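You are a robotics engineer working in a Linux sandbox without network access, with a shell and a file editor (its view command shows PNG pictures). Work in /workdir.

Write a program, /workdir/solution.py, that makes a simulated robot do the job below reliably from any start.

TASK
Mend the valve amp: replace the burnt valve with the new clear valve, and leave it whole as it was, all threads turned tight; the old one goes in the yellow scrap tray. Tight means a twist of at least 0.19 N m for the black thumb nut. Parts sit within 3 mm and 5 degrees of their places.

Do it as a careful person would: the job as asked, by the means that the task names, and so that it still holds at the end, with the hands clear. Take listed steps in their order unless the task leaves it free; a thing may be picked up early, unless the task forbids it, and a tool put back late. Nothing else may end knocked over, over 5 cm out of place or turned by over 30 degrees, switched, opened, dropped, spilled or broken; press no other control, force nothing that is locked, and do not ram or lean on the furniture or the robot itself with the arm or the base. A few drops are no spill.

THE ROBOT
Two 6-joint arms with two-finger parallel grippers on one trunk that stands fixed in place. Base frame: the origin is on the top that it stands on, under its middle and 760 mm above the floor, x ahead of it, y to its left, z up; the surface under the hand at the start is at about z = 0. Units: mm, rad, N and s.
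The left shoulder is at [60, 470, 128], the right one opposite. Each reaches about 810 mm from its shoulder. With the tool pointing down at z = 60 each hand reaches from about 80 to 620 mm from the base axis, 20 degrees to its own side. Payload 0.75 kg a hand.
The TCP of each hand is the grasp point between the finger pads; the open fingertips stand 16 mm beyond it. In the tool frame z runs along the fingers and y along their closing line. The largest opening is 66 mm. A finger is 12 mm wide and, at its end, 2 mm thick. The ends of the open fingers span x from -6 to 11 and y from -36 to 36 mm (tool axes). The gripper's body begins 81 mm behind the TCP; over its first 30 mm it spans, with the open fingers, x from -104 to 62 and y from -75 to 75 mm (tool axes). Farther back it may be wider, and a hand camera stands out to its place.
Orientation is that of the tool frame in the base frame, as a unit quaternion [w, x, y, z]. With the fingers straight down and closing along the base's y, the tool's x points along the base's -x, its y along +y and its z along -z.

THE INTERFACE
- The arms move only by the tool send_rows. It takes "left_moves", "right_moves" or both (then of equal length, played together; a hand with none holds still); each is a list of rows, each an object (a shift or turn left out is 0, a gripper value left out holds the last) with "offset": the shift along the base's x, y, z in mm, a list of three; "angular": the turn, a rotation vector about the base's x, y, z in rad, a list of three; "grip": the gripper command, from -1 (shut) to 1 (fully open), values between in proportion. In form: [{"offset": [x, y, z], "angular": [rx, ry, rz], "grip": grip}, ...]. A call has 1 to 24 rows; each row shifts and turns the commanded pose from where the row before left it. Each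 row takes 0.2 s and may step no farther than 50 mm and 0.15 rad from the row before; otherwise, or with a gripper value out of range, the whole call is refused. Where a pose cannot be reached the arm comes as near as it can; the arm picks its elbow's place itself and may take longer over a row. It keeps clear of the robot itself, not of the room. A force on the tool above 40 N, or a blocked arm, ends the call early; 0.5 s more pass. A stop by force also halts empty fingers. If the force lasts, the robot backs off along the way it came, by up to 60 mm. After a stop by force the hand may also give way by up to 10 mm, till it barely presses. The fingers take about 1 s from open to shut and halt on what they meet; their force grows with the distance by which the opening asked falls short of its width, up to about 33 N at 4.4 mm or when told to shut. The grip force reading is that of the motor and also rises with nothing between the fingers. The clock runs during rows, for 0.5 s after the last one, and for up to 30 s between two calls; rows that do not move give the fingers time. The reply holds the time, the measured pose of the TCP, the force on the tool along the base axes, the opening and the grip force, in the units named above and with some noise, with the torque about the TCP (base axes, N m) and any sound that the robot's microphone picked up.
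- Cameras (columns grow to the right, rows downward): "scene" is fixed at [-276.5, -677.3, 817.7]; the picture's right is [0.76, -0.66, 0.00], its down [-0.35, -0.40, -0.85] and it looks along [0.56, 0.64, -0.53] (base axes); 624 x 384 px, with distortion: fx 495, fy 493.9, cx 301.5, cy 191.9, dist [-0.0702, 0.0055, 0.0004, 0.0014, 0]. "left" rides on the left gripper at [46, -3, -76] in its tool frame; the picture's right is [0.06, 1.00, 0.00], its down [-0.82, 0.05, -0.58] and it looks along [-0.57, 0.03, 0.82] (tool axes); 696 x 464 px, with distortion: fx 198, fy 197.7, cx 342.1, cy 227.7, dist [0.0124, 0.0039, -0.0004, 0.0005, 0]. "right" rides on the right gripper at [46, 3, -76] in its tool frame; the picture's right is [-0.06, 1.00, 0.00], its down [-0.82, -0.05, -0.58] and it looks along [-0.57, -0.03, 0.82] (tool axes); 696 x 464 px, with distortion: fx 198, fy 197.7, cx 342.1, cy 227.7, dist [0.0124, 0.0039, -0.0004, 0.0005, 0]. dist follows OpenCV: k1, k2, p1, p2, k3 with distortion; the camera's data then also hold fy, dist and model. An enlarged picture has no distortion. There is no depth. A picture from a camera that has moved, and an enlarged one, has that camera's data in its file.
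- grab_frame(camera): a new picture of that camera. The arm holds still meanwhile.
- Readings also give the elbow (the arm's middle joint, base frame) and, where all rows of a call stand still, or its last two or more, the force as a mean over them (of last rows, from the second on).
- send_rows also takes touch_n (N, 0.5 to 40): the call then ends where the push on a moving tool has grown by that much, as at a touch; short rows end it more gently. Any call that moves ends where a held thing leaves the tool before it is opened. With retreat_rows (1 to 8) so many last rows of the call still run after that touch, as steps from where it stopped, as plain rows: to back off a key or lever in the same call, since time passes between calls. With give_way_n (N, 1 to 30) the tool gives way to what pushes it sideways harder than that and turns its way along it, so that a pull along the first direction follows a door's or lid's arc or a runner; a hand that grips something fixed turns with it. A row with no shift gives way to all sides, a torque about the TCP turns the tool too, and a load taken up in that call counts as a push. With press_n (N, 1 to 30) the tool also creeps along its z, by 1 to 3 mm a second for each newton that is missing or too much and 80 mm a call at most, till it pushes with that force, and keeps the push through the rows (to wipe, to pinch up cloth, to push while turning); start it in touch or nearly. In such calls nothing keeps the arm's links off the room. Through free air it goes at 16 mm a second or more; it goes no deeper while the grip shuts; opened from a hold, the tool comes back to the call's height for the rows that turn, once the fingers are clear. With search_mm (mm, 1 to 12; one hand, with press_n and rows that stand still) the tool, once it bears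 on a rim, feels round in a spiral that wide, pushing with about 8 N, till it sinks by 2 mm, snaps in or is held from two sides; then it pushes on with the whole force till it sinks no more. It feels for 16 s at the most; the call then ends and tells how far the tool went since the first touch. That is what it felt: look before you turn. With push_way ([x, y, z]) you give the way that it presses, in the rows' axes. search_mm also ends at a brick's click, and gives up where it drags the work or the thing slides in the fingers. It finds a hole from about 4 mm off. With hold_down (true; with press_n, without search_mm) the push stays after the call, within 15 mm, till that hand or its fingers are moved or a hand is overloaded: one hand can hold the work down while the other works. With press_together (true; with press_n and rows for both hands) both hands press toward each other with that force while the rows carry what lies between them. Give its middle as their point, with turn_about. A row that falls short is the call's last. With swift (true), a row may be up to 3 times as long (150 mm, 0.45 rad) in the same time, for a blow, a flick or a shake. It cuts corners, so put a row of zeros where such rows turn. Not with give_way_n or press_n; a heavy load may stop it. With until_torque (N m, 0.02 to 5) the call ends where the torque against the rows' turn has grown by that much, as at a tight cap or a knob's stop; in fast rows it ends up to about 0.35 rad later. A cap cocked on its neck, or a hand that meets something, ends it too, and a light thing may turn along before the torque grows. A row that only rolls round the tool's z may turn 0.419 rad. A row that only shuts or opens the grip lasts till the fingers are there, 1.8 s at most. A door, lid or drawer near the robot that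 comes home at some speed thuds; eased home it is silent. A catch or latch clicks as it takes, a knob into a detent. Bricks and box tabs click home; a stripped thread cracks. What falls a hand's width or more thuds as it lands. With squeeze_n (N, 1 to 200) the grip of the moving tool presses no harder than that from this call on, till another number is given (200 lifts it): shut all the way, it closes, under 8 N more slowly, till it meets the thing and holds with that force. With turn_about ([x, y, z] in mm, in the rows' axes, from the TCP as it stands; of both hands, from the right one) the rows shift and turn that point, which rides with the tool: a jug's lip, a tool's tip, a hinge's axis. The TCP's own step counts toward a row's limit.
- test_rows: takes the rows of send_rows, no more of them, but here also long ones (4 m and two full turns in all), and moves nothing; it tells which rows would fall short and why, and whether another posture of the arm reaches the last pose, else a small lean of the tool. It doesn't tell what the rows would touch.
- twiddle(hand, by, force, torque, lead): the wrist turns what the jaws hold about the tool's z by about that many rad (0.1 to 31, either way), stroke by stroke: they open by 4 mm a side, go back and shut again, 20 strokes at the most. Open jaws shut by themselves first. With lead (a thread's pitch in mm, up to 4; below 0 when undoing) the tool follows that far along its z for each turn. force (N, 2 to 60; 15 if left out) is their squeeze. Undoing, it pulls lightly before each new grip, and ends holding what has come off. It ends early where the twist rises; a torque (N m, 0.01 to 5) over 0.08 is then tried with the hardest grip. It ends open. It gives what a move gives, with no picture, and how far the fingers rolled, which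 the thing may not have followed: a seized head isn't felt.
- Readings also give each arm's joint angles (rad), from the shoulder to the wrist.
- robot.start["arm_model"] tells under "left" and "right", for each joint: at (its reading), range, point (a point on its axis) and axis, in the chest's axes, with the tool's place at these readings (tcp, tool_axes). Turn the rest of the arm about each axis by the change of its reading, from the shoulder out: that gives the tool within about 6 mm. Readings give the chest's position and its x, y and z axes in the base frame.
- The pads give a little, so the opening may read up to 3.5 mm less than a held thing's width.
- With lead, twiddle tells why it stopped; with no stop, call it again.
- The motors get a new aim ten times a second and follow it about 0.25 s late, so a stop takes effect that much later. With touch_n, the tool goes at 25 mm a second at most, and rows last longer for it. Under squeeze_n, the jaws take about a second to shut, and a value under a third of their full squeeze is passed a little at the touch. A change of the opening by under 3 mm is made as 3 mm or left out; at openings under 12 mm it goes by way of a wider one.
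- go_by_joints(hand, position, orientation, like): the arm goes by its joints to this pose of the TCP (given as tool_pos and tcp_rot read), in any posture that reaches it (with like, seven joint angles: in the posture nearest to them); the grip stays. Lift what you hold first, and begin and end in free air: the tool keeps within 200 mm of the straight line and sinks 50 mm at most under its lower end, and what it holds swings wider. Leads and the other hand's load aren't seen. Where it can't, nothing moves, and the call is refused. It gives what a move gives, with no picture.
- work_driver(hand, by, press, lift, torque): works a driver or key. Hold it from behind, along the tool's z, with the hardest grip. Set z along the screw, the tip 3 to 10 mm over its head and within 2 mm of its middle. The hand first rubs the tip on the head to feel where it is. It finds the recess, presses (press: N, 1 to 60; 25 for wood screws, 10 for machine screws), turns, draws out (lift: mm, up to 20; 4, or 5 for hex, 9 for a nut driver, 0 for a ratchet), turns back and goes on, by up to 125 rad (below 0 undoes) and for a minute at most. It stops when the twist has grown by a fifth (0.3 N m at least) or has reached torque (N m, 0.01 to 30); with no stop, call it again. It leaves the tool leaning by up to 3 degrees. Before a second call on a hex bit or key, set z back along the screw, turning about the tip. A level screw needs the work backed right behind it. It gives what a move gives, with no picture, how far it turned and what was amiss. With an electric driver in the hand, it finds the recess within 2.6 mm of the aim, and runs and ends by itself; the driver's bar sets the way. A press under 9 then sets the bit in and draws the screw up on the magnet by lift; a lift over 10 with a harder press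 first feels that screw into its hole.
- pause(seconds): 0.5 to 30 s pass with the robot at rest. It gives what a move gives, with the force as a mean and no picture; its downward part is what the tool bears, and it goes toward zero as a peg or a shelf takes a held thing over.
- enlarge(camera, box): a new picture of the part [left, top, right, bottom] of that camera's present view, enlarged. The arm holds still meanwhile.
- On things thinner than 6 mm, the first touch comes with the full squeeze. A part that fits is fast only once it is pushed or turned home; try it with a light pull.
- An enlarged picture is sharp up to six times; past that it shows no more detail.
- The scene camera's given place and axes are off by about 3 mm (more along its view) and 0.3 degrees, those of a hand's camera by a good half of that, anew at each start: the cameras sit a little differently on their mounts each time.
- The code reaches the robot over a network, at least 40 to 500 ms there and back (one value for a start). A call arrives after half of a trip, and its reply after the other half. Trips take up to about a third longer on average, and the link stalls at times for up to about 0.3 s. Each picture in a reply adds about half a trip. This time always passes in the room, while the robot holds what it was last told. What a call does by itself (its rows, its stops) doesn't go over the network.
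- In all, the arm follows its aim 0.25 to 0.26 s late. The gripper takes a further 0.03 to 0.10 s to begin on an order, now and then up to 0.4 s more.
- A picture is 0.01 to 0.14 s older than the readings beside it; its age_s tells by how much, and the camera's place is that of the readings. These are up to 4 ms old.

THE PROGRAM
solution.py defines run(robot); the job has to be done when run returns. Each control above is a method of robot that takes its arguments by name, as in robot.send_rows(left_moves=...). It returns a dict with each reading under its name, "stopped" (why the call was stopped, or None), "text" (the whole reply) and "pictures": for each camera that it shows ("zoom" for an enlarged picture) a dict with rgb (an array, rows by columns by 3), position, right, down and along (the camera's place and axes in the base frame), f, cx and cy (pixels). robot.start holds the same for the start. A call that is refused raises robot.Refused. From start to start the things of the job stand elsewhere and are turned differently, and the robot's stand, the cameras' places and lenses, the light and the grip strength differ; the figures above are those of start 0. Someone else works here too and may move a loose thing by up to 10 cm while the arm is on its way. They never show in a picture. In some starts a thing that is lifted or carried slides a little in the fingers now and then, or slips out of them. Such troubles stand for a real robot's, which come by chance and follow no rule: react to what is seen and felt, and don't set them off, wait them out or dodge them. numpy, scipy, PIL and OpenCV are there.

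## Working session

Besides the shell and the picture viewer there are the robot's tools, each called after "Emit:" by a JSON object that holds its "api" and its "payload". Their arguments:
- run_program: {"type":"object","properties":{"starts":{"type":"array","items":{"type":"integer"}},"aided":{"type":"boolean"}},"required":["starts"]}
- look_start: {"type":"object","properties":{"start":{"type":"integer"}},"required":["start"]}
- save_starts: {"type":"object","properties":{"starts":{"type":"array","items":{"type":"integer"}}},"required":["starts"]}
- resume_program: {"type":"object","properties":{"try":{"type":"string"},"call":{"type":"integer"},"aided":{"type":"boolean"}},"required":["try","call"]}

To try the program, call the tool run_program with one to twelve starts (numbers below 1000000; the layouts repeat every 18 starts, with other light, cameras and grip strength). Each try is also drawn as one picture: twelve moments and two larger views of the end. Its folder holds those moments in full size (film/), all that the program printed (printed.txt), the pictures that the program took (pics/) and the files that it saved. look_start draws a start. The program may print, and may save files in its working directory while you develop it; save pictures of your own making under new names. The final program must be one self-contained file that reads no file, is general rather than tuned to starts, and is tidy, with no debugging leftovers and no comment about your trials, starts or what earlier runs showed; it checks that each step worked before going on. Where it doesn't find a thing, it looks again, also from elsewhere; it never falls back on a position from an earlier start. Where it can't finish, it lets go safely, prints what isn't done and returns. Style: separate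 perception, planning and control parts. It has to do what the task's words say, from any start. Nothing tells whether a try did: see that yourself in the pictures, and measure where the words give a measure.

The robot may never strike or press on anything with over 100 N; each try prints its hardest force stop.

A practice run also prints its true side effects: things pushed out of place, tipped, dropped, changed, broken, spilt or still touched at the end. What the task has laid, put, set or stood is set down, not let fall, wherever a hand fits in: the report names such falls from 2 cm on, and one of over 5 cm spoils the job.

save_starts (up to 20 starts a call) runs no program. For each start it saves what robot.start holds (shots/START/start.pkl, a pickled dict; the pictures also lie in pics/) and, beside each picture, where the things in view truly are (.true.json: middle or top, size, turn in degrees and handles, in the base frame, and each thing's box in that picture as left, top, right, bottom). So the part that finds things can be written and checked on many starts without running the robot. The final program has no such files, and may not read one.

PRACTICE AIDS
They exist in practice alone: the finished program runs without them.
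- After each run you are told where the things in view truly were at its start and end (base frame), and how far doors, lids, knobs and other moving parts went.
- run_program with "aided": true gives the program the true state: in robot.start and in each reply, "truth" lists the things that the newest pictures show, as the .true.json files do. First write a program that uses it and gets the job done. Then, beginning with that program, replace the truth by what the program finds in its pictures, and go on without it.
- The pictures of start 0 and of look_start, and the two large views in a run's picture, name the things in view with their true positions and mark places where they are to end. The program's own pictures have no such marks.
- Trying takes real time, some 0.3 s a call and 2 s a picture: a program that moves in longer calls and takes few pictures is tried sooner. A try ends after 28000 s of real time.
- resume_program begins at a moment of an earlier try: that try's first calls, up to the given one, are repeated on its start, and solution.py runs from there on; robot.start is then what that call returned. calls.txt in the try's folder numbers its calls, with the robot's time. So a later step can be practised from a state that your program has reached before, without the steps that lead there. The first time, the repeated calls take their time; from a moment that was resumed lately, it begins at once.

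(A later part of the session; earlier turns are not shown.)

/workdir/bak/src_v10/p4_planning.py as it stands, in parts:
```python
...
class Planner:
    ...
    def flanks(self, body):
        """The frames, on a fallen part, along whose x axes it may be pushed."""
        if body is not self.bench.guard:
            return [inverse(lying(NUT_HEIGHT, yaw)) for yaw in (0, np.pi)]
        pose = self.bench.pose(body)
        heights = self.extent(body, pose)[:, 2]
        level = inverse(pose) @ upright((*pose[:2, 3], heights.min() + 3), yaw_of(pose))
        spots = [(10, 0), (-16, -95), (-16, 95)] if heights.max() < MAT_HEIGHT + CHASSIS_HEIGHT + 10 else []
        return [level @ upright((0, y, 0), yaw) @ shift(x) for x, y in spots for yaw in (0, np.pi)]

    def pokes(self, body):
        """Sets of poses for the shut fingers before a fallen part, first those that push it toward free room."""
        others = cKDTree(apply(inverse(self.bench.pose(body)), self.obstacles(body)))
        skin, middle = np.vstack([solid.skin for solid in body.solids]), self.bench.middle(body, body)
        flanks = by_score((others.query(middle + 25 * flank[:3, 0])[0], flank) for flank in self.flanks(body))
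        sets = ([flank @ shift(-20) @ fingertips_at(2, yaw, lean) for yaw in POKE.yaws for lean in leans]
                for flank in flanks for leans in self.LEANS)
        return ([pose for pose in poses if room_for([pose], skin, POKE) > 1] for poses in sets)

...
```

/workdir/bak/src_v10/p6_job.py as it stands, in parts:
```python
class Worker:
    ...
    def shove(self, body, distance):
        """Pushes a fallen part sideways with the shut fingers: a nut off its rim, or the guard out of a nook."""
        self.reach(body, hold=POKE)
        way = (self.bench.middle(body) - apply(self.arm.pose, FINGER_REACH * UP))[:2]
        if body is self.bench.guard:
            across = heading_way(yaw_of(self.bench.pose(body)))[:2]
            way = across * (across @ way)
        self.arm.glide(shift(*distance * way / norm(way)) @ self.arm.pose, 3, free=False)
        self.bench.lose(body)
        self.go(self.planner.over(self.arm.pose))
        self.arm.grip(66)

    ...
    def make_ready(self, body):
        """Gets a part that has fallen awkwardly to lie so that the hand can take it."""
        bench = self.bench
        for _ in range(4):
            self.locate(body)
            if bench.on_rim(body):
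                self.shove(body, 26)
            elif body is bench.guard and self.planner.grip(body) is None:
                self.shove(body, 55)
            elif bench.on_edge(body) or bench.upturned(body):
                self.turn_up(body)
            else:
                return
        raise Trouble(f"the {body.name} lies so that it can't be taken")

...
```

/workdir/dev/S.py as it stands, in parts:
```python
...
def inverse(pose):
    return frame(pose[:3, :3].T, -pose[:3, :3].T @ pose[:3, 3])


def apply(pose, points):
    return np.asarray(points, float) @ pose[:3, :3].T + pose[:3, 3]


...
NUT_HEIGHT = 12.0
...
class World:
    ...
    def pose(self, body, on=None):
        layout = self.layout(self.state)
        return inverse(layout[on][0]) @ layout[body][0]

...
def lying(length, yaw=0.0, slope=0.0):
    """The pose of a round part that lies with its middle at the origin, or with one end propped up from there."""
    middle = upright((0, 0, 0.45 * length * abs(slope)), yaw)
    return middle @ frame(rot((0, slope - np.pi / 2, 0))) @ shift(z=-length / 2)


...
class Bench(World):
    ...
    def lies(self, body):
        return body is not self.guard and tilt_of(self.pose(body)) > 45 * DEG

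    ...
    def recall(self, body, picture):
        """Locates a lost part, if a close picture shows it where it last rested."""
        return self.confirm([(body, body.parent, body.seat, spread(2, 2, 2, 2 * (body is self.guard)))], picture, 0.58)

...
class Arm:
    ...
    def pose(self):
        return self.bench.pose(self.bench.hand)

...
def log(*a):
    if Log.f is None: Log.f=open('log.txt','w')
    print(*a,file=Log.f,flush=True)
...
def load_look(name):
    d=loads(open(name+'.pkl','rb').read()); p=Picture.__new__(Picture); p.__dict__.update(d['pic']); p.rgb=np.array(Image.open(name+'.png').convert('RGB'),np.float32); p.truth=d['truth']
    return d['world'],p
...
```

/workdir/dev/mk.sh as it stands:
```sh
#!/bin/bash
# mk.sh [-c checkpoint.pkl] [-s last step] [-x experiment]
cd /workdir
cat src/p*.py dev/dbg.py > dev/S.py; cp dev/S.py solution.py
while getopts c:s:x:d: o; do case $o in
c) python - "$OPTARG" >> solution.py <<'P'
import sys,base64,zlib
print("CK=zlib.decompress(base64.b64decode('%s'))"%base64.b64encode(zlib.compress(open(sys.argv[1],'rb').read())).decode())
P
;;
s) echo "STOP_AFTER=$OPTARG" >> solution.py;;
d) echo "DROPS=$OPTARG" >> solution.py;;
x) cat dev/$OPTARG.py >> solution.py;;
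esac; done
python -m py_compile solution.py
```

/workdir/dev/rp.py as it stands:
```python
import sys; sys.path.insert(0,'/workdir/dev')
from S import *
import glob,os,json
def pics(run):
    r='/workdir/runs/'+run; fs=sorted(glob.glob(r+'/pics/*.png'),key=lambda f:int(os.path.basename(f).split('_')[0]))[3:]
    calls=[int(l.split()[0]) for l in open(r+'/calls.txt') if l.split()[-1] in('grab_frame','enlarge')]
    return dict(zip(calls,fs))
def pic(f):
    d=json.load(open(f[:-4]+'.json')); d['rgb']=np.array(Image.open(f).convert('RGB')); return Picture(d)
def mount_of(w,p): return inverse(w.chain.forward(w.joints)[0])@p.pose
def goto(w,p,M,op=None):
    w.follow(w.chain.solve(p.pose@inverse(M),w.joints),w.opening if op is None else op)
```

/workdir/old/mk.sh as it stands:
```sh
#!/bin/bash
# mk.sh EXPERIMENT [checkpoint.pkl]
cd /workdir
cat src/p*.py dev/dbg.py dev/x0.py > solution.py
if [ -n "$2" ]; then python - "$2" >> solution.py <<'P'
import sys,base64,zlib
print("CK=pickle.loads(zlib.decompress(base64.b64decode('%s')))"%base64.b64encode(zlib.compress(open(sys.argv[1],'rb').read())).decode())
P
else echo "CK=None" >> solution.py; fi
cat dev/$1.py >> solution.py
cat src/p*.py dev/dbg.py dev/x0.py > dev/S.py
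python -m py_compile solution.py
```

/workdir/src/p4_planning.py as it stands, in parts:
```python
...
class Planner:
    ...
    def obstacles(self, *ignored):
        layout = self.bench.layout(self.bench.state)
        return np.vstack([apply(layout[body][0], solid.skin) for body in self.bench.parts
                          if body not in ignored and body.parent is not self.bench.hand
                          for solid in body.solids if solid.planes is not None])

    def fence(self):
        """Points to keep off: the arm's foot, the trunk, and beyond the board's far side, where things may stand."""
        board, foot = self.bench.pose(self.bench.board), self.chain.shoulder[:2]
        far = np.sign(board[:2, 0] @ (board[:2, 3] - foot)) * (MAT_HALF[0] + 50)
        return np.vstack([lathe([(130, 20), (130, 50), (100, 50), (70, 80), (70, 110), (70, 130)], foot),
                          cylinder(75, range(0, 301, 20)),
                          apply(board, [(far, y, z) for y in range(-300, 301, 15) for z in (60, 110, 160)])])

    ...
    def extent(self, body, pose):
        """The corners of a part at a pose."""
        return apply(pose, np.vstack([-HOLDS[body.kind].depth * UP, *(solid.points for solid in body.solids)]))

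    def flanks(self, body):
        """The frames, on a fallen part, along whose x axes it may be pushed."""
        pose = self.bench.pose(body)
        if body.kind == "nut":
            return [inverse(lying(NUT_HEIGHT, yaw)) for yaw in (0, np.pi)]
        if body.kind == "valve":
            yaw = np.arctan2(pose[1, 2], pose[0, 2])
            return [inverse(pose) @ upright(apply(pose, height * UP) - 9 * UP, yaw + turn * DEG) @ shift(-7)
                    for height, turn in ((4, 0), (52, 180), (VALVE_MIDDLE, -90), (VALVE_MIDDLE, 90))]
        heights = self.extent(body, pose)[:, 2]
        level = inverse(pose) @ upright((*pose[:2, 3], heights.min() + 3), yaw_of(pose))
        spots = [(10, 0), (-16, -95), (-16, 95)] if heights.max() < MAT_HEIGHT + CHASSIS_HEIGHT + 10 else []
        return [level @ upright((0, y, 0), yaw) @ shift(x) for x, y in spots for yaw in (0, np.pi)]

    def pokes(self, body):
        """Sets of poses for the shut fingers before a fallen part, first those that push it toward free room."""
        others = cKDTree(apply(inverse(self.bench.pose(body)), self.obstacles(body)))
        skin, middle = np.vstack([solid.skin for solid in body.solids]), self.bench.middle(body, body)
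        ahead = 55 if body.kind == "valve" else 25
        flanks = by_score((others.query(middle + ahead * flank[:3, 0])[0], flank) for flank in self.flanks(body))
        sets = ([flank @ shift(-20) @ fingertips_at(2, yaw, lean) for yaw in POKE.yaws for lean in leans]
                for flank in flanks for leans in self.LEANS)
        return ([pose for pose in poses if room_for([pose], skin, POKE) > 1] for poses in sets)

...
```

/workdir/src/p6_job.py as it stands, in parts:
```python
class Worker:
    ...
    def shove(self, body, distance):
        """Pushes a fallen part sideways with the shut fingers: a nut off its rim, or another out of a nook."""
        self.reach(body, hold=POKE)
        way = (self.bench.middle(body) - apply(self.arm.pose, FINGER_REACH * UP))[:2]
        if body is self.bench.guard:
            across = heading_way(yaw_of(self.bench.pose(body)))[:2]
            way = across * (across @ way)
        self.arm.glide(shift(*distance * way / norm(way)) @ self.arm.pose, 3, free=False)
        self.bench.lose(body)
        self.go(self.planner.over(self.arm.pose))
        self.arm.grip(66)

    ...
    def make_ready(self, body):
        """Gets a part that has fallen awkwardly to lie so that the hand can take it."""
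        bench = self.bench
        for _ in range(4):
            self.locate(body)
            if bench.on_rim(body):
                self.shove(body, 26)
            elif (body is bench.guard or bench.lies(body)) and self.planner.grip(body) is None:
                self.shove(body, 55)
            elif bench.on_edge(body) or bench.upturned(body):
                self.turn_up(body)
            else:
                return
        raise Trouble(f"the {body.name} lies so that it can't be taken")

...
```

```bash
cd /workdir && grep -v "lag\|settled\|T red\|T steel\|T clear\|patches\|not shown" runs/087_start118/log.txt | grep -v "look\|- spot\|- travel" | sed 's/T \[[^]]*\] //' | cut -c1-170 | head -60
```

```text
== STEP 7 gather what has fallen call 347
- shove
- reach
#348 2r [0.9 -2.2 -9.2] -0.00 t 507.6 p [253.6 155.8 329.1] J6 0.986 F [0.7 0.6 0.6] op 66.0 0.1  
#349 4r [0.0 0.0 0.0] -1.32 t 509.1 p [253.7 156.0 328.0] J6 -0.316 F [-2.0 2.4 -2.1] op 66.0 0.1  
#350 16r [-72.9 -137.7 -278.1] -0.29 t 513.0 p [183.1 19.6 52.3] J6 -0.295 F [1.7 -1.0 1.7] op 66.0 0.0  
#351 1r [0.0 0.0 0.0] 0.00 g0 t 514.7 p [182.6 20.7 47.7] J6 -0.293 F [0.7 -3.4 0.9] op 0.0 26.0  
#354 2r [1.2 -3.3 7.3] 0.00 t 516.9 p [183.3 18.7 46.2] J6 -0.267 F [2.0 -8.8 -0.6] op 0.0 25.7  
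#355 3r [-0.9 1.7 -30.0] -0.00 t 518.2 p [183.1 19.0 28.0] J6 -0.258 F [1.0 -1.1 0.9] op 0.0 26.3  
#357 2r [3.1 -5.9 6.4] -0.01 t 519.7 p [183.8 17.5 30.6] J6 -0.260 F [-1.5 6.9 -0.3] op 0.0 25.9  
#358 2r [-1.7 3.5 -3.7] 0.00 t 520.7 p [183.4 17.6 29.7] J6 -0.260 F [0.5 2.3 0.9] op 0.0 25.6  
#359 2r [0.5 -0.9 7.1] -0.00 t 521.8 p [183.0 19.3 30.2] J6 -0.264 F [-0.9 3.1 0.0] op 0.0 25.5  
#360 2r [0.1 -0.4 -0.2] 0.00 t 522.9 p [182.5 18.6 30.1] J6 -0.264 F [-0.3 -0.2 -0.5] op 0.0 25.6  
#361 2r [0.5 -0.3 0.1] 0.00 t 524.0 p [183.6 17.7 29.8] J6 -0.262 F [1.3 -3.8 0.3] op 0.0 25.6  
#362 19r [-56.7 2.6 3.5] -0.00 t 528.5 p [128.7 19.4 31.5] J6 -0.161 F [0.0 -8.0 -1.1] op 0.0 25.8  
#363 6r [0.6 3.2 178.9] 0.01 t 530.4 p [126.4 16.8 206.2] J6 -0.194 F [-0.6 0.9 -1.8] op 0.0 25.8  
#364 1r [0.0 0.0 0.0] 0.00 g66 t 532.0 p [127.9 15.8 209.8] J6 -0.195 F [0.6 -5.0 0.7] op 66.0 0.0  
   confirm True [51.6 29.9 12.2 117.7 -8.5 128.1] mid [79.5 25.9 14.6]
   T burnt valve [83.0, 26.0, 15.0] -107.0 92
- shove
- reach
#368 17r [12.8 6.3 -165.8] 0.94 t 541.3 p [137.6 25.4 57.8] J6 0.607 F [-0.1 -1.9 1.6] op 66.0 0.1  
#369 1r [0.0 0.0 0.0] 0.00 g0 t 543.0 p [138.0 26.1 57.0] J6 0.600 F [0.0 -0.4 1.6] op 0.0 24.6  
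#372 3r [2.5 -5.1 -15.4] 0.00 t 545.4 p [139.2 22.4 40.2] J6 0.585 F [-1.0 1.1 1.0] op 0.0 23.9  
#373 3r [-0.2 3.0 -18.7] 0.00 t 546.7 p [140.0 25.5 22.1] J6 0.569 F [-0.4 0.2 1.2] op 0.0 24.0  
#375 2r [-0.2 -6.9 5.3] 0.00 t 548.4 p [141.1 22.2 23.6] J6 0.572 F [-1.8 6.4 -0.3] op 0.0 23.4  
#376 2r [-2.2 2.1 9.4] -0.00 t 549.4 p [141.1 21.6 25.5] J6 0.572 F [1.7 -7.1 -1.1] op 0.0 24.0  
#377 2r [-0.1 0.8 -0.8] -0.00 t 550.5 p [140.7 23.7 24.4] J6 0.572 F [2.8 -6.1 -0.8] op 0.0 24.6  
#378 2r [1.1 -1.1 -4.2] -0.00 t 551.6 p [140.4 23.3 24.2] J6 0.567 F [0.1 -1.0 -0.8] op 0.0 23.6  
#379 19r [-56.4 7.4 3.9] 0.00 t 556.1 p [126.5 32.2 25.8] J6 0.654 F [14.7 -4.5 -0.9] op 0.0 23.7  
#380 7r [42.6 2.7 169.5] 0.08 t 558.2 p [123.1 28.0 201.8] J6 0.766 F [-1.9 6.9 -2.9] op 0.0 24.3  
#381 1r [0.0 0.0 0.0] 0.00 g66 t 560.3 p [123.1 28.1 202.1] J6 0.766 F [-0.1 0.0 0.2] op 66.0 0.0  
   confirm True [40.0 38.2 15.5 121.3 -3.6 129.5] mid [68.2 36.5 17.4]
   T burnt valve [72.0, 36.0, 16.0] -102.0 92
- shove
- reach
#385 12r [3.4 11.5 -145.7] 0.26 t 568.5 p [129.3 39.6 61.3] J6 0.897 F [0.8 -0.9 0.9] op 66.0 0.1  
#386 1r [0.0 0.0 0.0] 0.00 g0 t 570.1 p [128.2 40.9 58.7] J6 0.888 F [0.2 -1.0 1.0] op 0.0 24.4  
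#389 3r [-3.6 -1.0 -19.0] -0.01 t 572.6 p [127.7 40.5 40.5] J6 0.888 F [0.8 -1.7 1.8] op 0.0 24.8  
#390 3r [3.4 -0.6 -15.3] 0.00 t 573.9 p [129.1 38.4 28.0] J6 0.873 F [0.5 -2.6 2.7] op 0.0 24.7  
#392 2r [-1.3 -2.5 0.8] 0.01 t 575.5 p [128.4 39.3 24.0] J6 0.876 F [-1.0 3.0 1.1] op 0.0 24.9  
#393 2r [0.9 -2.2 12.5] -0.00 t 576.6 p [128.6 38.9 26.2] J6 0.876 F [-0.7 -1.2 -2.1] op 0.0 24.4  
#394 19r [-57.3 3.9 -1.7] -0.00 t 581.1 p [73.6 41.2 28.3] J6 0.977 F [1.1 -6.6 -2.0] op 0.0 24.1  
#395 6r [1.4 2.3 179.2] 0.01 t 583.0 p [73.3 41.5 200.7] J6 1.108 F [-0.6 0.4 -2.2] op 0.0 24.6  
#396 1r [0.0 0.0 0.0] 0.00 g66 t 584.6 p [73.5 42.0 202.1] J6 1.115 F [-1.0 0.9 -3.2] op 65.7 0.0  
#403 6r [57.0 0.8 74.4] 0.31 t 600.9 p [125.7 39.8 288.0] J6 1.386 F [-0.5 5.7 -5.4] op 65.7 0.1  
#410 3r [2.3 -19.1 -0.0] -0.00 t 615.1 p [128.7 22.0 286.5] J6 1.386 F [-1.8 7.6 -4.5] op 65.7 0.1  
#417 5r [75.9 0.1 0.7] -0.00 t 630.1 p [206.3 19.9 286.6] J6 1.225 F [-2.0 9.1 -4.7] op 65.7 0.1  
#424 7r [-81.3 140.9 3.5] -0.01 t 645.5 p [128.3 159.5 292.4] J6 1.323 F [2.2 -4.9 3.3] op 65.7 0.0  
#431 6r [106.0 -7.5 -9.1] 0.00 t 660.4 p [229.4 155.7 281.7] J6 1.045 F [-1.4 4.3 -3.7] op 65.7 0.2  
#438 7r [20.5 -134.9 5.7] -0.00 t 677.0 p [250.6 19.5 285.4] J6 1.134 F [-2.3 8.9 -5.7] op 65.7 0.1  
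#445 7r [75.2 141.8 7.2] 0.00 t 692.5 p [330.1 158.7 291.8] J6 0.834 F [4.2 -5.1 3.8] op 65.7 0.0  
#452 10r [-200.0 132.5 -7.2] -0.01 t 708.4 p [130.1 293.9 294.6] J6 1.173 F [1.8 -1.6 2.3] op 65.7 0.1  
#459 6r [104.2 -6.5 -7.3] -0.00 t 723.5 p [230.2 290.5 279.7] J6 0.780 F [-2.1 2.1 -3.0] op 65.7 0.2  
#466 6r [98.2 1.8 7.2] 0.01 t 738.5 p [328.1 291.5 287.9] J6 0.557 F [-3.8 1.6 -2.6] op 65.7 0.0  
#473 10r [-205.0 139.5 -2.6] 0.01 t 755.0 p [127.2 429.7 291.3] J6 0.541 F [-0.1 -2.2 2.3] op 65.7 0.0  
#480 6r [106.2 -5.8 -0.6] -0.01 t 769.5 p [230.4 424.5 286.6] J6 0.234 F [-1.9 -0.5 -2.0] op 65.7 0.0  
#487 6r [96.9 0.1 0.7] 0.00 t 784.1 p [325.1 421.9 286.5] J6 0.152 F [-3.5 0.2 -2.1] op 65.7 0.1  
!! TROUBLE Trouble the burnt valve is nowhere to be seen
- retreat
```

```bash
cd /workdir && python - <<'P'
s=open('src/p4_planning.py').read()
old='''        others = cKDTree(apply(inverse(self.bench.pose(body)), self.obstacles(body)))
'''
new='''        others = cKDTree(apply(inverse(self.bench.pose(body)), np.vstack([self.obstacles(body), self.fence()])))
'''
assert old in s; s=s.replace(old,new)
open('src/p4_planning.py','w').write(s)
P
bash dev/mk.sh -c runs/085_start123/ck257.pkl -s 7
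```

```text
(no output)
```

Emit:
{"api": "resume_program", "payload": {"try": "085_start123", "call": 257, "aided": true}}

```text
start 123: the program ran to its end; ended at 1219 s after 368 calls; force stops 0; side effects: none; picture: runs/088_start123/film.png
truly, at the start (base frame, mm): red valve amp middle [258.0, 150.0, 88.0], turned -90.0 degrees; steel valve guard middle [240.0, 150.0, 146.0], turned -90.0 degrees; clear valve middle [240.0, 186.0, 103.0], turned -90.0 degrees; clear valve middle [220.0, -35.0, 54.0], turned -90.0 degrees; black thumb nut middle [240.0, 242.0, 158.0], turned -90.0 degrees; black thumb nut middle [240.0, 58.0, 158.0], turned -90.0 degrees; burnt valve middle [240.0, 114.0, 103.0], turned -90.0 degrees; amp scrap top [309.0, -82.0, 15.0], turned -90.0 degrees; valve amp leaflet middle [464.0, 356.0, 133.0], turned -90.0 degrees; music box lid middle [268.0, -630.0, 80.0], turned to -0.0 degrees (shut 0.0, open 100.0); coffee mill crank middle [490.0, -383.0, 101.0], turned to 0.0 degrees (shut 0.0, open 360.0); coffee bean jar middle [470.0, -470.0, 50.0], turned -90.0 degrees; music box crank middle [280.0, -657.0, 40.0], turned to 0.0 degrees (shut 0.0, open 360.0); music box middle [270.0, -630.0, 38.0], turned -90.0 degrees; coffee pot middle [270.0, -263.0, 45.0], turned 90.0 degrees; tea glass middle [450.0, -620.0, 43.0], turned 90.0 degrees
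truly, at the end (base frame, mm): red valve amp middle [258.0, 150.0, 88.0], turned -90.0 degrees; steel valve guard middle [264.0, 336.0, 18.0], turned 0.0 degrees; clear valve middle [240.0, 186.0, 103.0], turned -90.0 degrees; clear valve middle [272.0, -68.0, 26.0], turned 175.0 degrees; black thumb nut middle [278.0, 421.0, 17.0], turned -100.0 degrees; black thumb nut middle [239.0, 420.0, 17.0], turned -78.0 degrees; burnt valve middle [337.0, -76.0, 31.0], turned -179.0 degrees; amp scrap top [336.0, -84.0, 15.0], turned -95.0 degrees; music box lid middle [268.0, -630.0, 80.0], turned to -0.0 degrees (shut 0.0, open 100.0); coffee mill crank middle [490.0, -383.0, 101.0], turned to 0.0 degrees (shut 0.0, open 360.0); coffee bean jar middle [470.0, -470.0, 50.0], turned -90.0 degrees; music box crank middle [280.0, -657.0, 40.0], turned to 0.0 degrees (shut 0.0, open 360.0); music box middle [270.0, -630.0, 38.0], turned -90.0 degrees; coffee pot middle [270.0, -263.0, 45.0], turned 90.0 degrees; tea glass middle [450.0, -620.0, 43.0], turned 90.0 degrees; coffee mill middle [503.0, -290.0, 118.0], turned -90.0 degrees
truly, parts that move: music box lid turns from 0 (shut) to 100 (open) degrees: -0 at the start, -0 to -0 on the way, -0 at the end; coffee mill crank turns from 0 (shut) to 360 (open) degrees: 0 at the start, 0 to 0 on the way, 0 at the end; music box crank turns from 0 (shut) to 360 (open) degrees: 0 at the start, 0 to 0 on the way, 0 at the end; soda stand head slides from 0 (shut) to 150 (open) mm: 0 at the start, 0 to 0 on the way, 0 at the end; soda siphon stand gas button slides from 0 (shut) to 6 (open) mm: -0 at the start, -0 to -0 on the way, -0 at the end
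Trouble: the hand can't get at the new valve.
Trouble: the hand can't get at the new valve.
Trouble: the new valve did not come along.
Trouble: the new valve is nowhere to be seen.
Trouble: the new valve is nowhere to be seen.
Not done: plug in the new valve; gather what has fallen; put the guard back; screw the first thumb nut tight; screw the second thumb nut tight; take the hand away.
```

```bash
cd /workdir && bash dev/mk.sh -c runs/085_start122/ck258.pkl -s 7
```

```text
(no output)
```

Emit:
{"api": "resume_program", "payload": {"try": "085_start122", "call": 258, "aided": true}}

```text
start 122: the program ran to its end; ended at 1300 s after 322 calls; force stops 0; side effects: amp valve burnt was dropped, not set down; picture: runs/089_start122/film.png
truly, at the start (base frame, mm): red valve amp middle [258.0, 150.0, 88.0], turned -90.0 degrees; steel valve guard middle [240.0, 150.0, 146.0], turned -90.0 degrees; clear valve middle [240.0, 186.0, 103.0], turned -90.0 degrees; clear valve middle [220.0, -35.0, 54.0], turned -90.0 degrees; black thumb nut middle [240.0, 242.0, 158.0], turned -90.0 degrees; black thumb nut middle [240.0, 58.0, 158.0], turned -90.0 degrees; burnt valve middle [240.0, 114.0, 103.0], turned -90.0 degrees; amp scrap top [309.0, -82.0, 15.0], turned -90.0 degrees; valve amp leaflet middle [464.0, 356.0, 133.0], turned -90.0 degrees; music box lid middle [268.0, -630.0, 80.0], turned to -0.0 degrees (shut 0.0, open 100.0); coffee mill crank middle [490.0, -383.0, 101.0], turned to 0.0 degrees (shut 0.0, open 360.0); coffee bean jar middle [470.0, -470.0, 50.0], turned -90.0 degrees; coffee pot middle [270.0, -263.0, 45.0], turned 90.0 degrees; music box crank middle [280.0, -657.0, 40.0], turned to 0.0 degrees (shut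 0.0, open 360.0); music box middle [270.0, -630.0, 38.0], turned -90.0 degrees; tea glass middle [450.0, -620.0, 43.0], turned 90.0 degrees
truly, at the end (base frame, mm): red valve amp middle [258.0, 150.0, 88.0], turned -90.0 degrees; steel valve guard middle [264.0, 336.0, 18.0], turned 0.0 degrees; clear valve middle [240.0, 186.0, 103.0], turned -90.0 degrees; clear valve middle [228.0, 11.0, 51.0], turned -102.0 degrees; black thumb nut middle [270.0, 420.0, 17.0], turned -113.0 degrees; black thumb nut middle [230.0, 421.0, 17.0], turned 174.0 degrees; burnt valve middle [265.0, 71.0, 77.0], turned 165.0 degrees; amp scrap top [309.0, -82.0, 15.0], turned -90.0 degrees; soda stand head middle [530.0, 70.0, 385.0], slid to 0.0 (shut 0.0, open 150.0); soda siphon stand gas button middle [530.0, 70.0, 411.0], slid to -0.0 (shut 0.0, open 6.0); repair work board middle [265.0, 150.0, 13.0], turned -90.0 degrees; music box lid middle [268.0, -630.0, 80.0], turned to -0.0 degrees (shut 0.0, open 100.0); coffee mill crank middle [490.0, -383.0, 101.0], turned to 0.0 degrees (shut 0.0, open 360.0); soda siphon stand middle [563.0, 70.0, 220.0], turned -90.0 degrees; valve amp leaflet middle [464.0, 356.0, 133.0], turned -90.0 degrees; coffee bean jar middle [470.0, -470.0, 50.0], turned -90.0 degrees
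truly, parts that move: music box lid turns from 0 (shut) to 100 (open) degrees: -0 at the start, -0 to -0 on the way, -0 at the end; coffee mill crank turns from 0 (shut) to 360 (open) degrees: 0 at the start, 0 to 0 on the way, 0 at the end; music box crank turns from 0 (shut) to 360 (open) degrees: 0 at the start, 0 to 0 on the way, 0 at the end; soda stand head slides from 0 (shut) to 150 (open) mm: 0 at the start, 0 to 0 on the way, 0 at the end; soda siphon stand gas button slides from 0 (shut) to 6 (open) mm: -0 at the start, -0 to -0 on the way, -0 at the end
Trouble: the new valve is nowhere to be seen.
Trouble: the new valve is not where it should be.
Trouble: the new valve is nowhere to be seen.
Trouble: the hand can't get at the new valve.
Trouble: the hand can't get at the new valve.
Not done: plug in the new valve; gather what has fallen; put the guard back; screw the first thumb nut tight; screw the second thumb nut tight; take the hand away.
```

```bash
cd /workdir && python - <<'P'
s=open('src/p4_planning.py').read()
new='''        if body is not self.bench.guard:
            return [inverse(lying(NUT_HEIGHT, yaw)) for yaw in (0, np.pi)]
        pose = self.bench.pose(body)
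'''
a=s.index('''        pose = self.bench.pose(body)
        if body.kind == "nut":'''); b=s.index("        heights = self.extent(body, pose)")
s=s[:a]+new+s[b:]
s=s.replace('''        ahead = 55 if body.kind == "valve" else 25
''','').replace("middle + ahead * flank","middle + 25 * flank")
open('src/p4_planning.py','w').write(s)
s=open('src/p6_job.py').read()
s=s.replace("elif (body is bench.guard or bench.lies(body)) and self.planner","elif body is bench.guard and self.planner")
s=s.replace("a nut off its rim, or another out of a nook.","a nut off its rim, or the guard out of a nook.")
open('src/p6_job.py','w').write(s)
P
diff <(cat bak/src_v10/p*.py) <(cat src/p*.py)
for r in runs/*; do if grep -q "left the fingers\|did not come along" $r/printed.txt 2>/dev/null && ! grep -q "TEST" $r/log.txt 2>/dev/null; then echo "$(basename $r): $(grep 'left the fingers\|come along' $r/printed.txt | tr '\n' ' ' | cut -c1-140) $(tail -1 $r/printed.txt | cut -c1-30)"; fi; done
```

```text
245a246
> SOOT_HEIGHT = 42.0
312a314,318
> def dips(layer, share):
>     """Where a layer of a picture is below this share of what it is round about."""
>     return layer < share * cv2.morphologyEx(layer, cv2.MORPH_CLOSE, np.ones((35, 35), np.uint8))
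> 
> 
320c326,327
<     "dark": lambda h, s, v: v < 0.65 * cv2.morphologyEx(v, cv2.MORPH_CLOSE, np.ones((35, 35), np.uint8)),
---
>     "dark": lambda h, s, v: dips(v, 0.65),
>     "dull": lambda h, s, v: np.mean([dips(v, 0.65), dips(s, 0.6), dips(s * v, 0.45)], axis=0),
808c815
<     "nut": Sign("dark", (NUT_RADIUS + 3,), 8.0, FALLEN_NUTS, 7.5, spread(2.5, 3, 4), 0.66, 5.5),
---
>     "nut": Sign("dull", (NUT_RADIUS + 3,), 8.0, FALLEN_NUTS, 7.5, spread(2.5, 3, 4), 0.66, 5.5),
1066c1073,1074
<             rated.append((contrast, shift(*way @ self.pose(self.board)[:3, :3]) @ body.seat))
---
>             body.seat = shift(*way @ self.pose(self.board)[:3, :3]) @ seat
>             rated.append((contrast + self.in_colour(body, picture), body.seat))
1084c1092,1095
<         """Tells a fallen valve from the other one, and the guard's plain underside, by its holes, from other strips."""
---
>         """Tells a part from others of its kind, and the guard's plain underside, by its holes, from other strips."""
>         others = [other for other in self.parts if other.kind == body.kind and other is not body]
>         if any(norm(self.middle(other) - self.middle(body)) < 11 for other in others):
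>             return False
1087c1098,1102
<         return body.kind != "valve" or not self.lies(body) or self.sooty(fit.picture, body) != (body is self.spare)
---
>         return self.in_colour(body, fit.picture)
> 
>     def in_colour(self, body, picture):
>         """Whether a part is coloured as it should be: of the fallen valves, only the burnt one is sooty."""
>         return body.kind != "valve" or not self.lies(body) or self.sooty(picture, body) != (body is self.spare)
1101,1105c1116,1121
<         """Whether a lying valve is much darker at its waist than at its top, as a burnt one is."""
<         light = self.light_on(picture, valve, [[(13, y, z + d) for y in range(-6, 7) for d in range(-4, 5)]
<                                                for z in (32, 56)])
<         waist, top = np.median(light, axis=1)
<         return waist < top - 0.45
---
>         """Whether the near side of a lying valve is much darker at its waist than at its top, as a burnt one's is."""
>         x, y = self.pose(self.camera, valve)[:2, 3]
>         side = [GLASS_RADIUS * heading_way(np.arctan2(y, x) + turn) for turn in np.linspace(-0.7, 0.7, 9)]
>         waist, top = self.light_on(picture, valve, [
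>             [point + (SOOT_HEIGHT + way * z) * UP for point in side for z in range(3, 16)] for way in (-1, 1)])
>         return np.percentile(waist, 85) < np.percentile(top, 15) - 0.4
1203c1219
<         """Points to keep off: the arm's own foot, and beyond the board's far side, where other things may stand."""
---
>         """Points to keep off: the arm's foot, the trunk, and beyond the board's far side, where things may stand."""
1206a1223
>                           cylinder(75, range(0, 301, 20)),
1228c1245
<         others = cKDTree(apply(inverse(self.bench.pose(body)), self.obstacles(body)))
---
>         others = cKDTree(apply(inverse(self.bench.pose(body)), np.vstack([self.obstacles(body), self.fence()])))
036_start101: Trouble: the thumb nut has left the fingers.  The amp is mended.
039_start109: Trouble: the guard has left the fingers. Trouble: the thumb nut has left the fingers.  The amp is mended.
039_start112: Trouble: the thumb nut has left the fingers.  The amp is mended.
078_start231: Trouble: the guard has left the fingers.  -> False ([253.0, 233.0, 142.0
088_start123: Trouble: the new valve did not come along.  Not done: plug in the new valv
```

```bash
cd /workdir && ls runs/085_start117/ck* | tr '\n' ' '; bash dev/mk.sh -c runs/085_start117/ck237.pkl -s 7
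```

```text
runs/085_start117/ck000.pkl runs/085_start117/ck005.pkl runs/085_start117/ck073.pkl runs/085_start117/ck144.pkl runs/085_start117/ck167.pkl runs/085_start117/ck178.pkl runs/085_start117/ck198.pkl runs/085_start117/ck202.pkl runs/085_start117/ck237.pkl runs/085_start117/ck329.pkl runs/085_start117/ck369.pkl runs/085_start117/ck392.pkl runs/085_start117/ck422.pkl runs/085_start117/ck524.pkl runs/085_start117/ck545.pkl runs/085_start117/ck640.pkl 
```

Emit:
{"api": "resume_program", "payload": {"try": "085_start117", "call": 237, "aided": true}}

```text
start 117: the program ran to its end; ended at 478 s after 81 calls; force stops 0; side effects: amp valve burnt was dropped, not set down; picture: runs/090_start117/film.png
truly, at the start (base frame, mm): red valve amp middle [258.0, 150.0, 88.0], turned -90.0 degrees; steel valve guard middle [240.0, 150.0, 146.0], turned -90.0 degrees; clear valve middle [240.0, 186.0, 103.0], turned -90.0 degrees; clear valve middle [220.0, -35.0, 54.0], turned -90.0 degrees; black thumb nut middle [240.0, 242.0, 158.0], turned -90.0 degrees; black thumb nut middle [240.0, 58.0, 158.0], turned -90.0 degrees; burnt valve middle [240.0, 114.0, 103.0], turned -90.0 degrees; amp scrap top [309.0, -82.0, 15.0], turned -90.0 degrees; valve amp leaflet middle [464.0, 356.0, 133.0], turned -90.0 degrees; music box lid middle [268.0, -630.0, 80.0], turned to -0.0 degrees (shut 0.0, open 100.0); coffee mill crank middle [490.0, -383.0, 101.0], turned to 0.0 degrees (shut 0.0, open 360.0); coffee bean jar middle [470.0, -470.0, 50.0], turned -90.0 degrees; soda stand head middle [530.0, 70.0, 385.0], slid to 0.0 (shut 0.0, open 150.0); coffee pot middle [270.0, -263.0, 45.0], turned 90.0 degrees; music box crank middle [280.0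, -657.0, 40.0], turned to 0.0 degrees (shut 0.0, open 360.0); music box middle [270.0, -630.0, 38.0], turned -90.0 degrees
truly, at the end (base frame, mm): red valve amp middle [258.0, 150.0, 88.0], turned -90.0 degrees; steel valve guard middle [265.0, 336.0, 18.0], turned 0.0 degrees; clear valve middle [240.0, 186.0, 103.0], turned -90.0 degrees; clear valve middle [240.0, 114.0, 103.0], turned -90.0 degrees; black thumb nut middle [270.0, 420.0, 17.0], turned 144.0 degrees; black thumb nut middle [229.0, 421.0, 17.0], turned -93.0 degrees; burnt valve middle [296.0, -100.0, 31.0], turned 177.0 degrees; amp scrap top [309.0, -89.0, 15.0], turned -88.0 degrees; repair work board middle [265.0, 150.0, 13.0], turned -90.0 degrees; yellow scrap tray middle [309.0, -89.0, 22.0], turned -88.0 degrees; music box lid middle [268.0, -630.0, 80.0], turned to -0.0 degrees (shut 0.0, open 100.0); coffee mill crank middle [490.0, -383.0, 101.0], turned to 0.0 degrees (shut 0.0, open 360.0); coffee bean jar middle [470.0, -470.0, 50.0], turned -90.0 degrees; valve amp leaflet middle [464.0, 356.0, 133.0], turned -90.0 degrees; coffee pot middle [270.0, -263.0, 45.0], turned 90.0 degrees; music box crank middle [280.0, -657.0, 40.0], turned to 0.0 degrees (shut 0.0, open 360.0)
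truly, parts that move: music box lid turns from 0 (shut) to 100 (open) degrees: -0 at the start, -0 to -0 on the way, -0 at the end; coffee mill crank turns from 0 (shut) to 360 (open) degrees: 0 at the start, 0 to 0 on the way, 0 at the end; soda stand head slides from 0 (shut) to 150 (open) mm: 0 at the start, 0 to 0 on the way, 0 at the end; music box crank turns from 0 (shut) to 360 (open) degrees: 0 at the start, 0 to 0 on the way, 0 at the end; soda siphon stand gas button slides from 0 (shut) to 6 (open) mm: -0 at the start, -0 to -0 on the way, -0 at the end
```

```bash
cd /workdir/dev && cat > t_rc.py <<'P'
from rp import *
for run in('085_start117','085_start118'):
    t=open('/workdir/runs/%s/log.txt'%run).read(); n=int(t.split('gather what has fallen call ')[1].split()[0])
    w,p=load_look('/workdir/runs/%s/L%03dc'%(run,n+2)); b=[v for v in w.valves if v.name=='burnt valve'][0]
    print(run,n,b.located,w.recall(b,p))
P
python t_rc.py
```

```text
085_start117 369 False False
085_start118 387 False False
```

```bash
cd /workdir && cat src/p*.py > solution.py && python dev/lint.py; mkdir -p bak/src_v11 && cp src/p*.py bak/src_v11/ && wc -l solution.py && python -m py_compile solution.py
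```

```text
2273 lines; long: []
2273 solution.py
```

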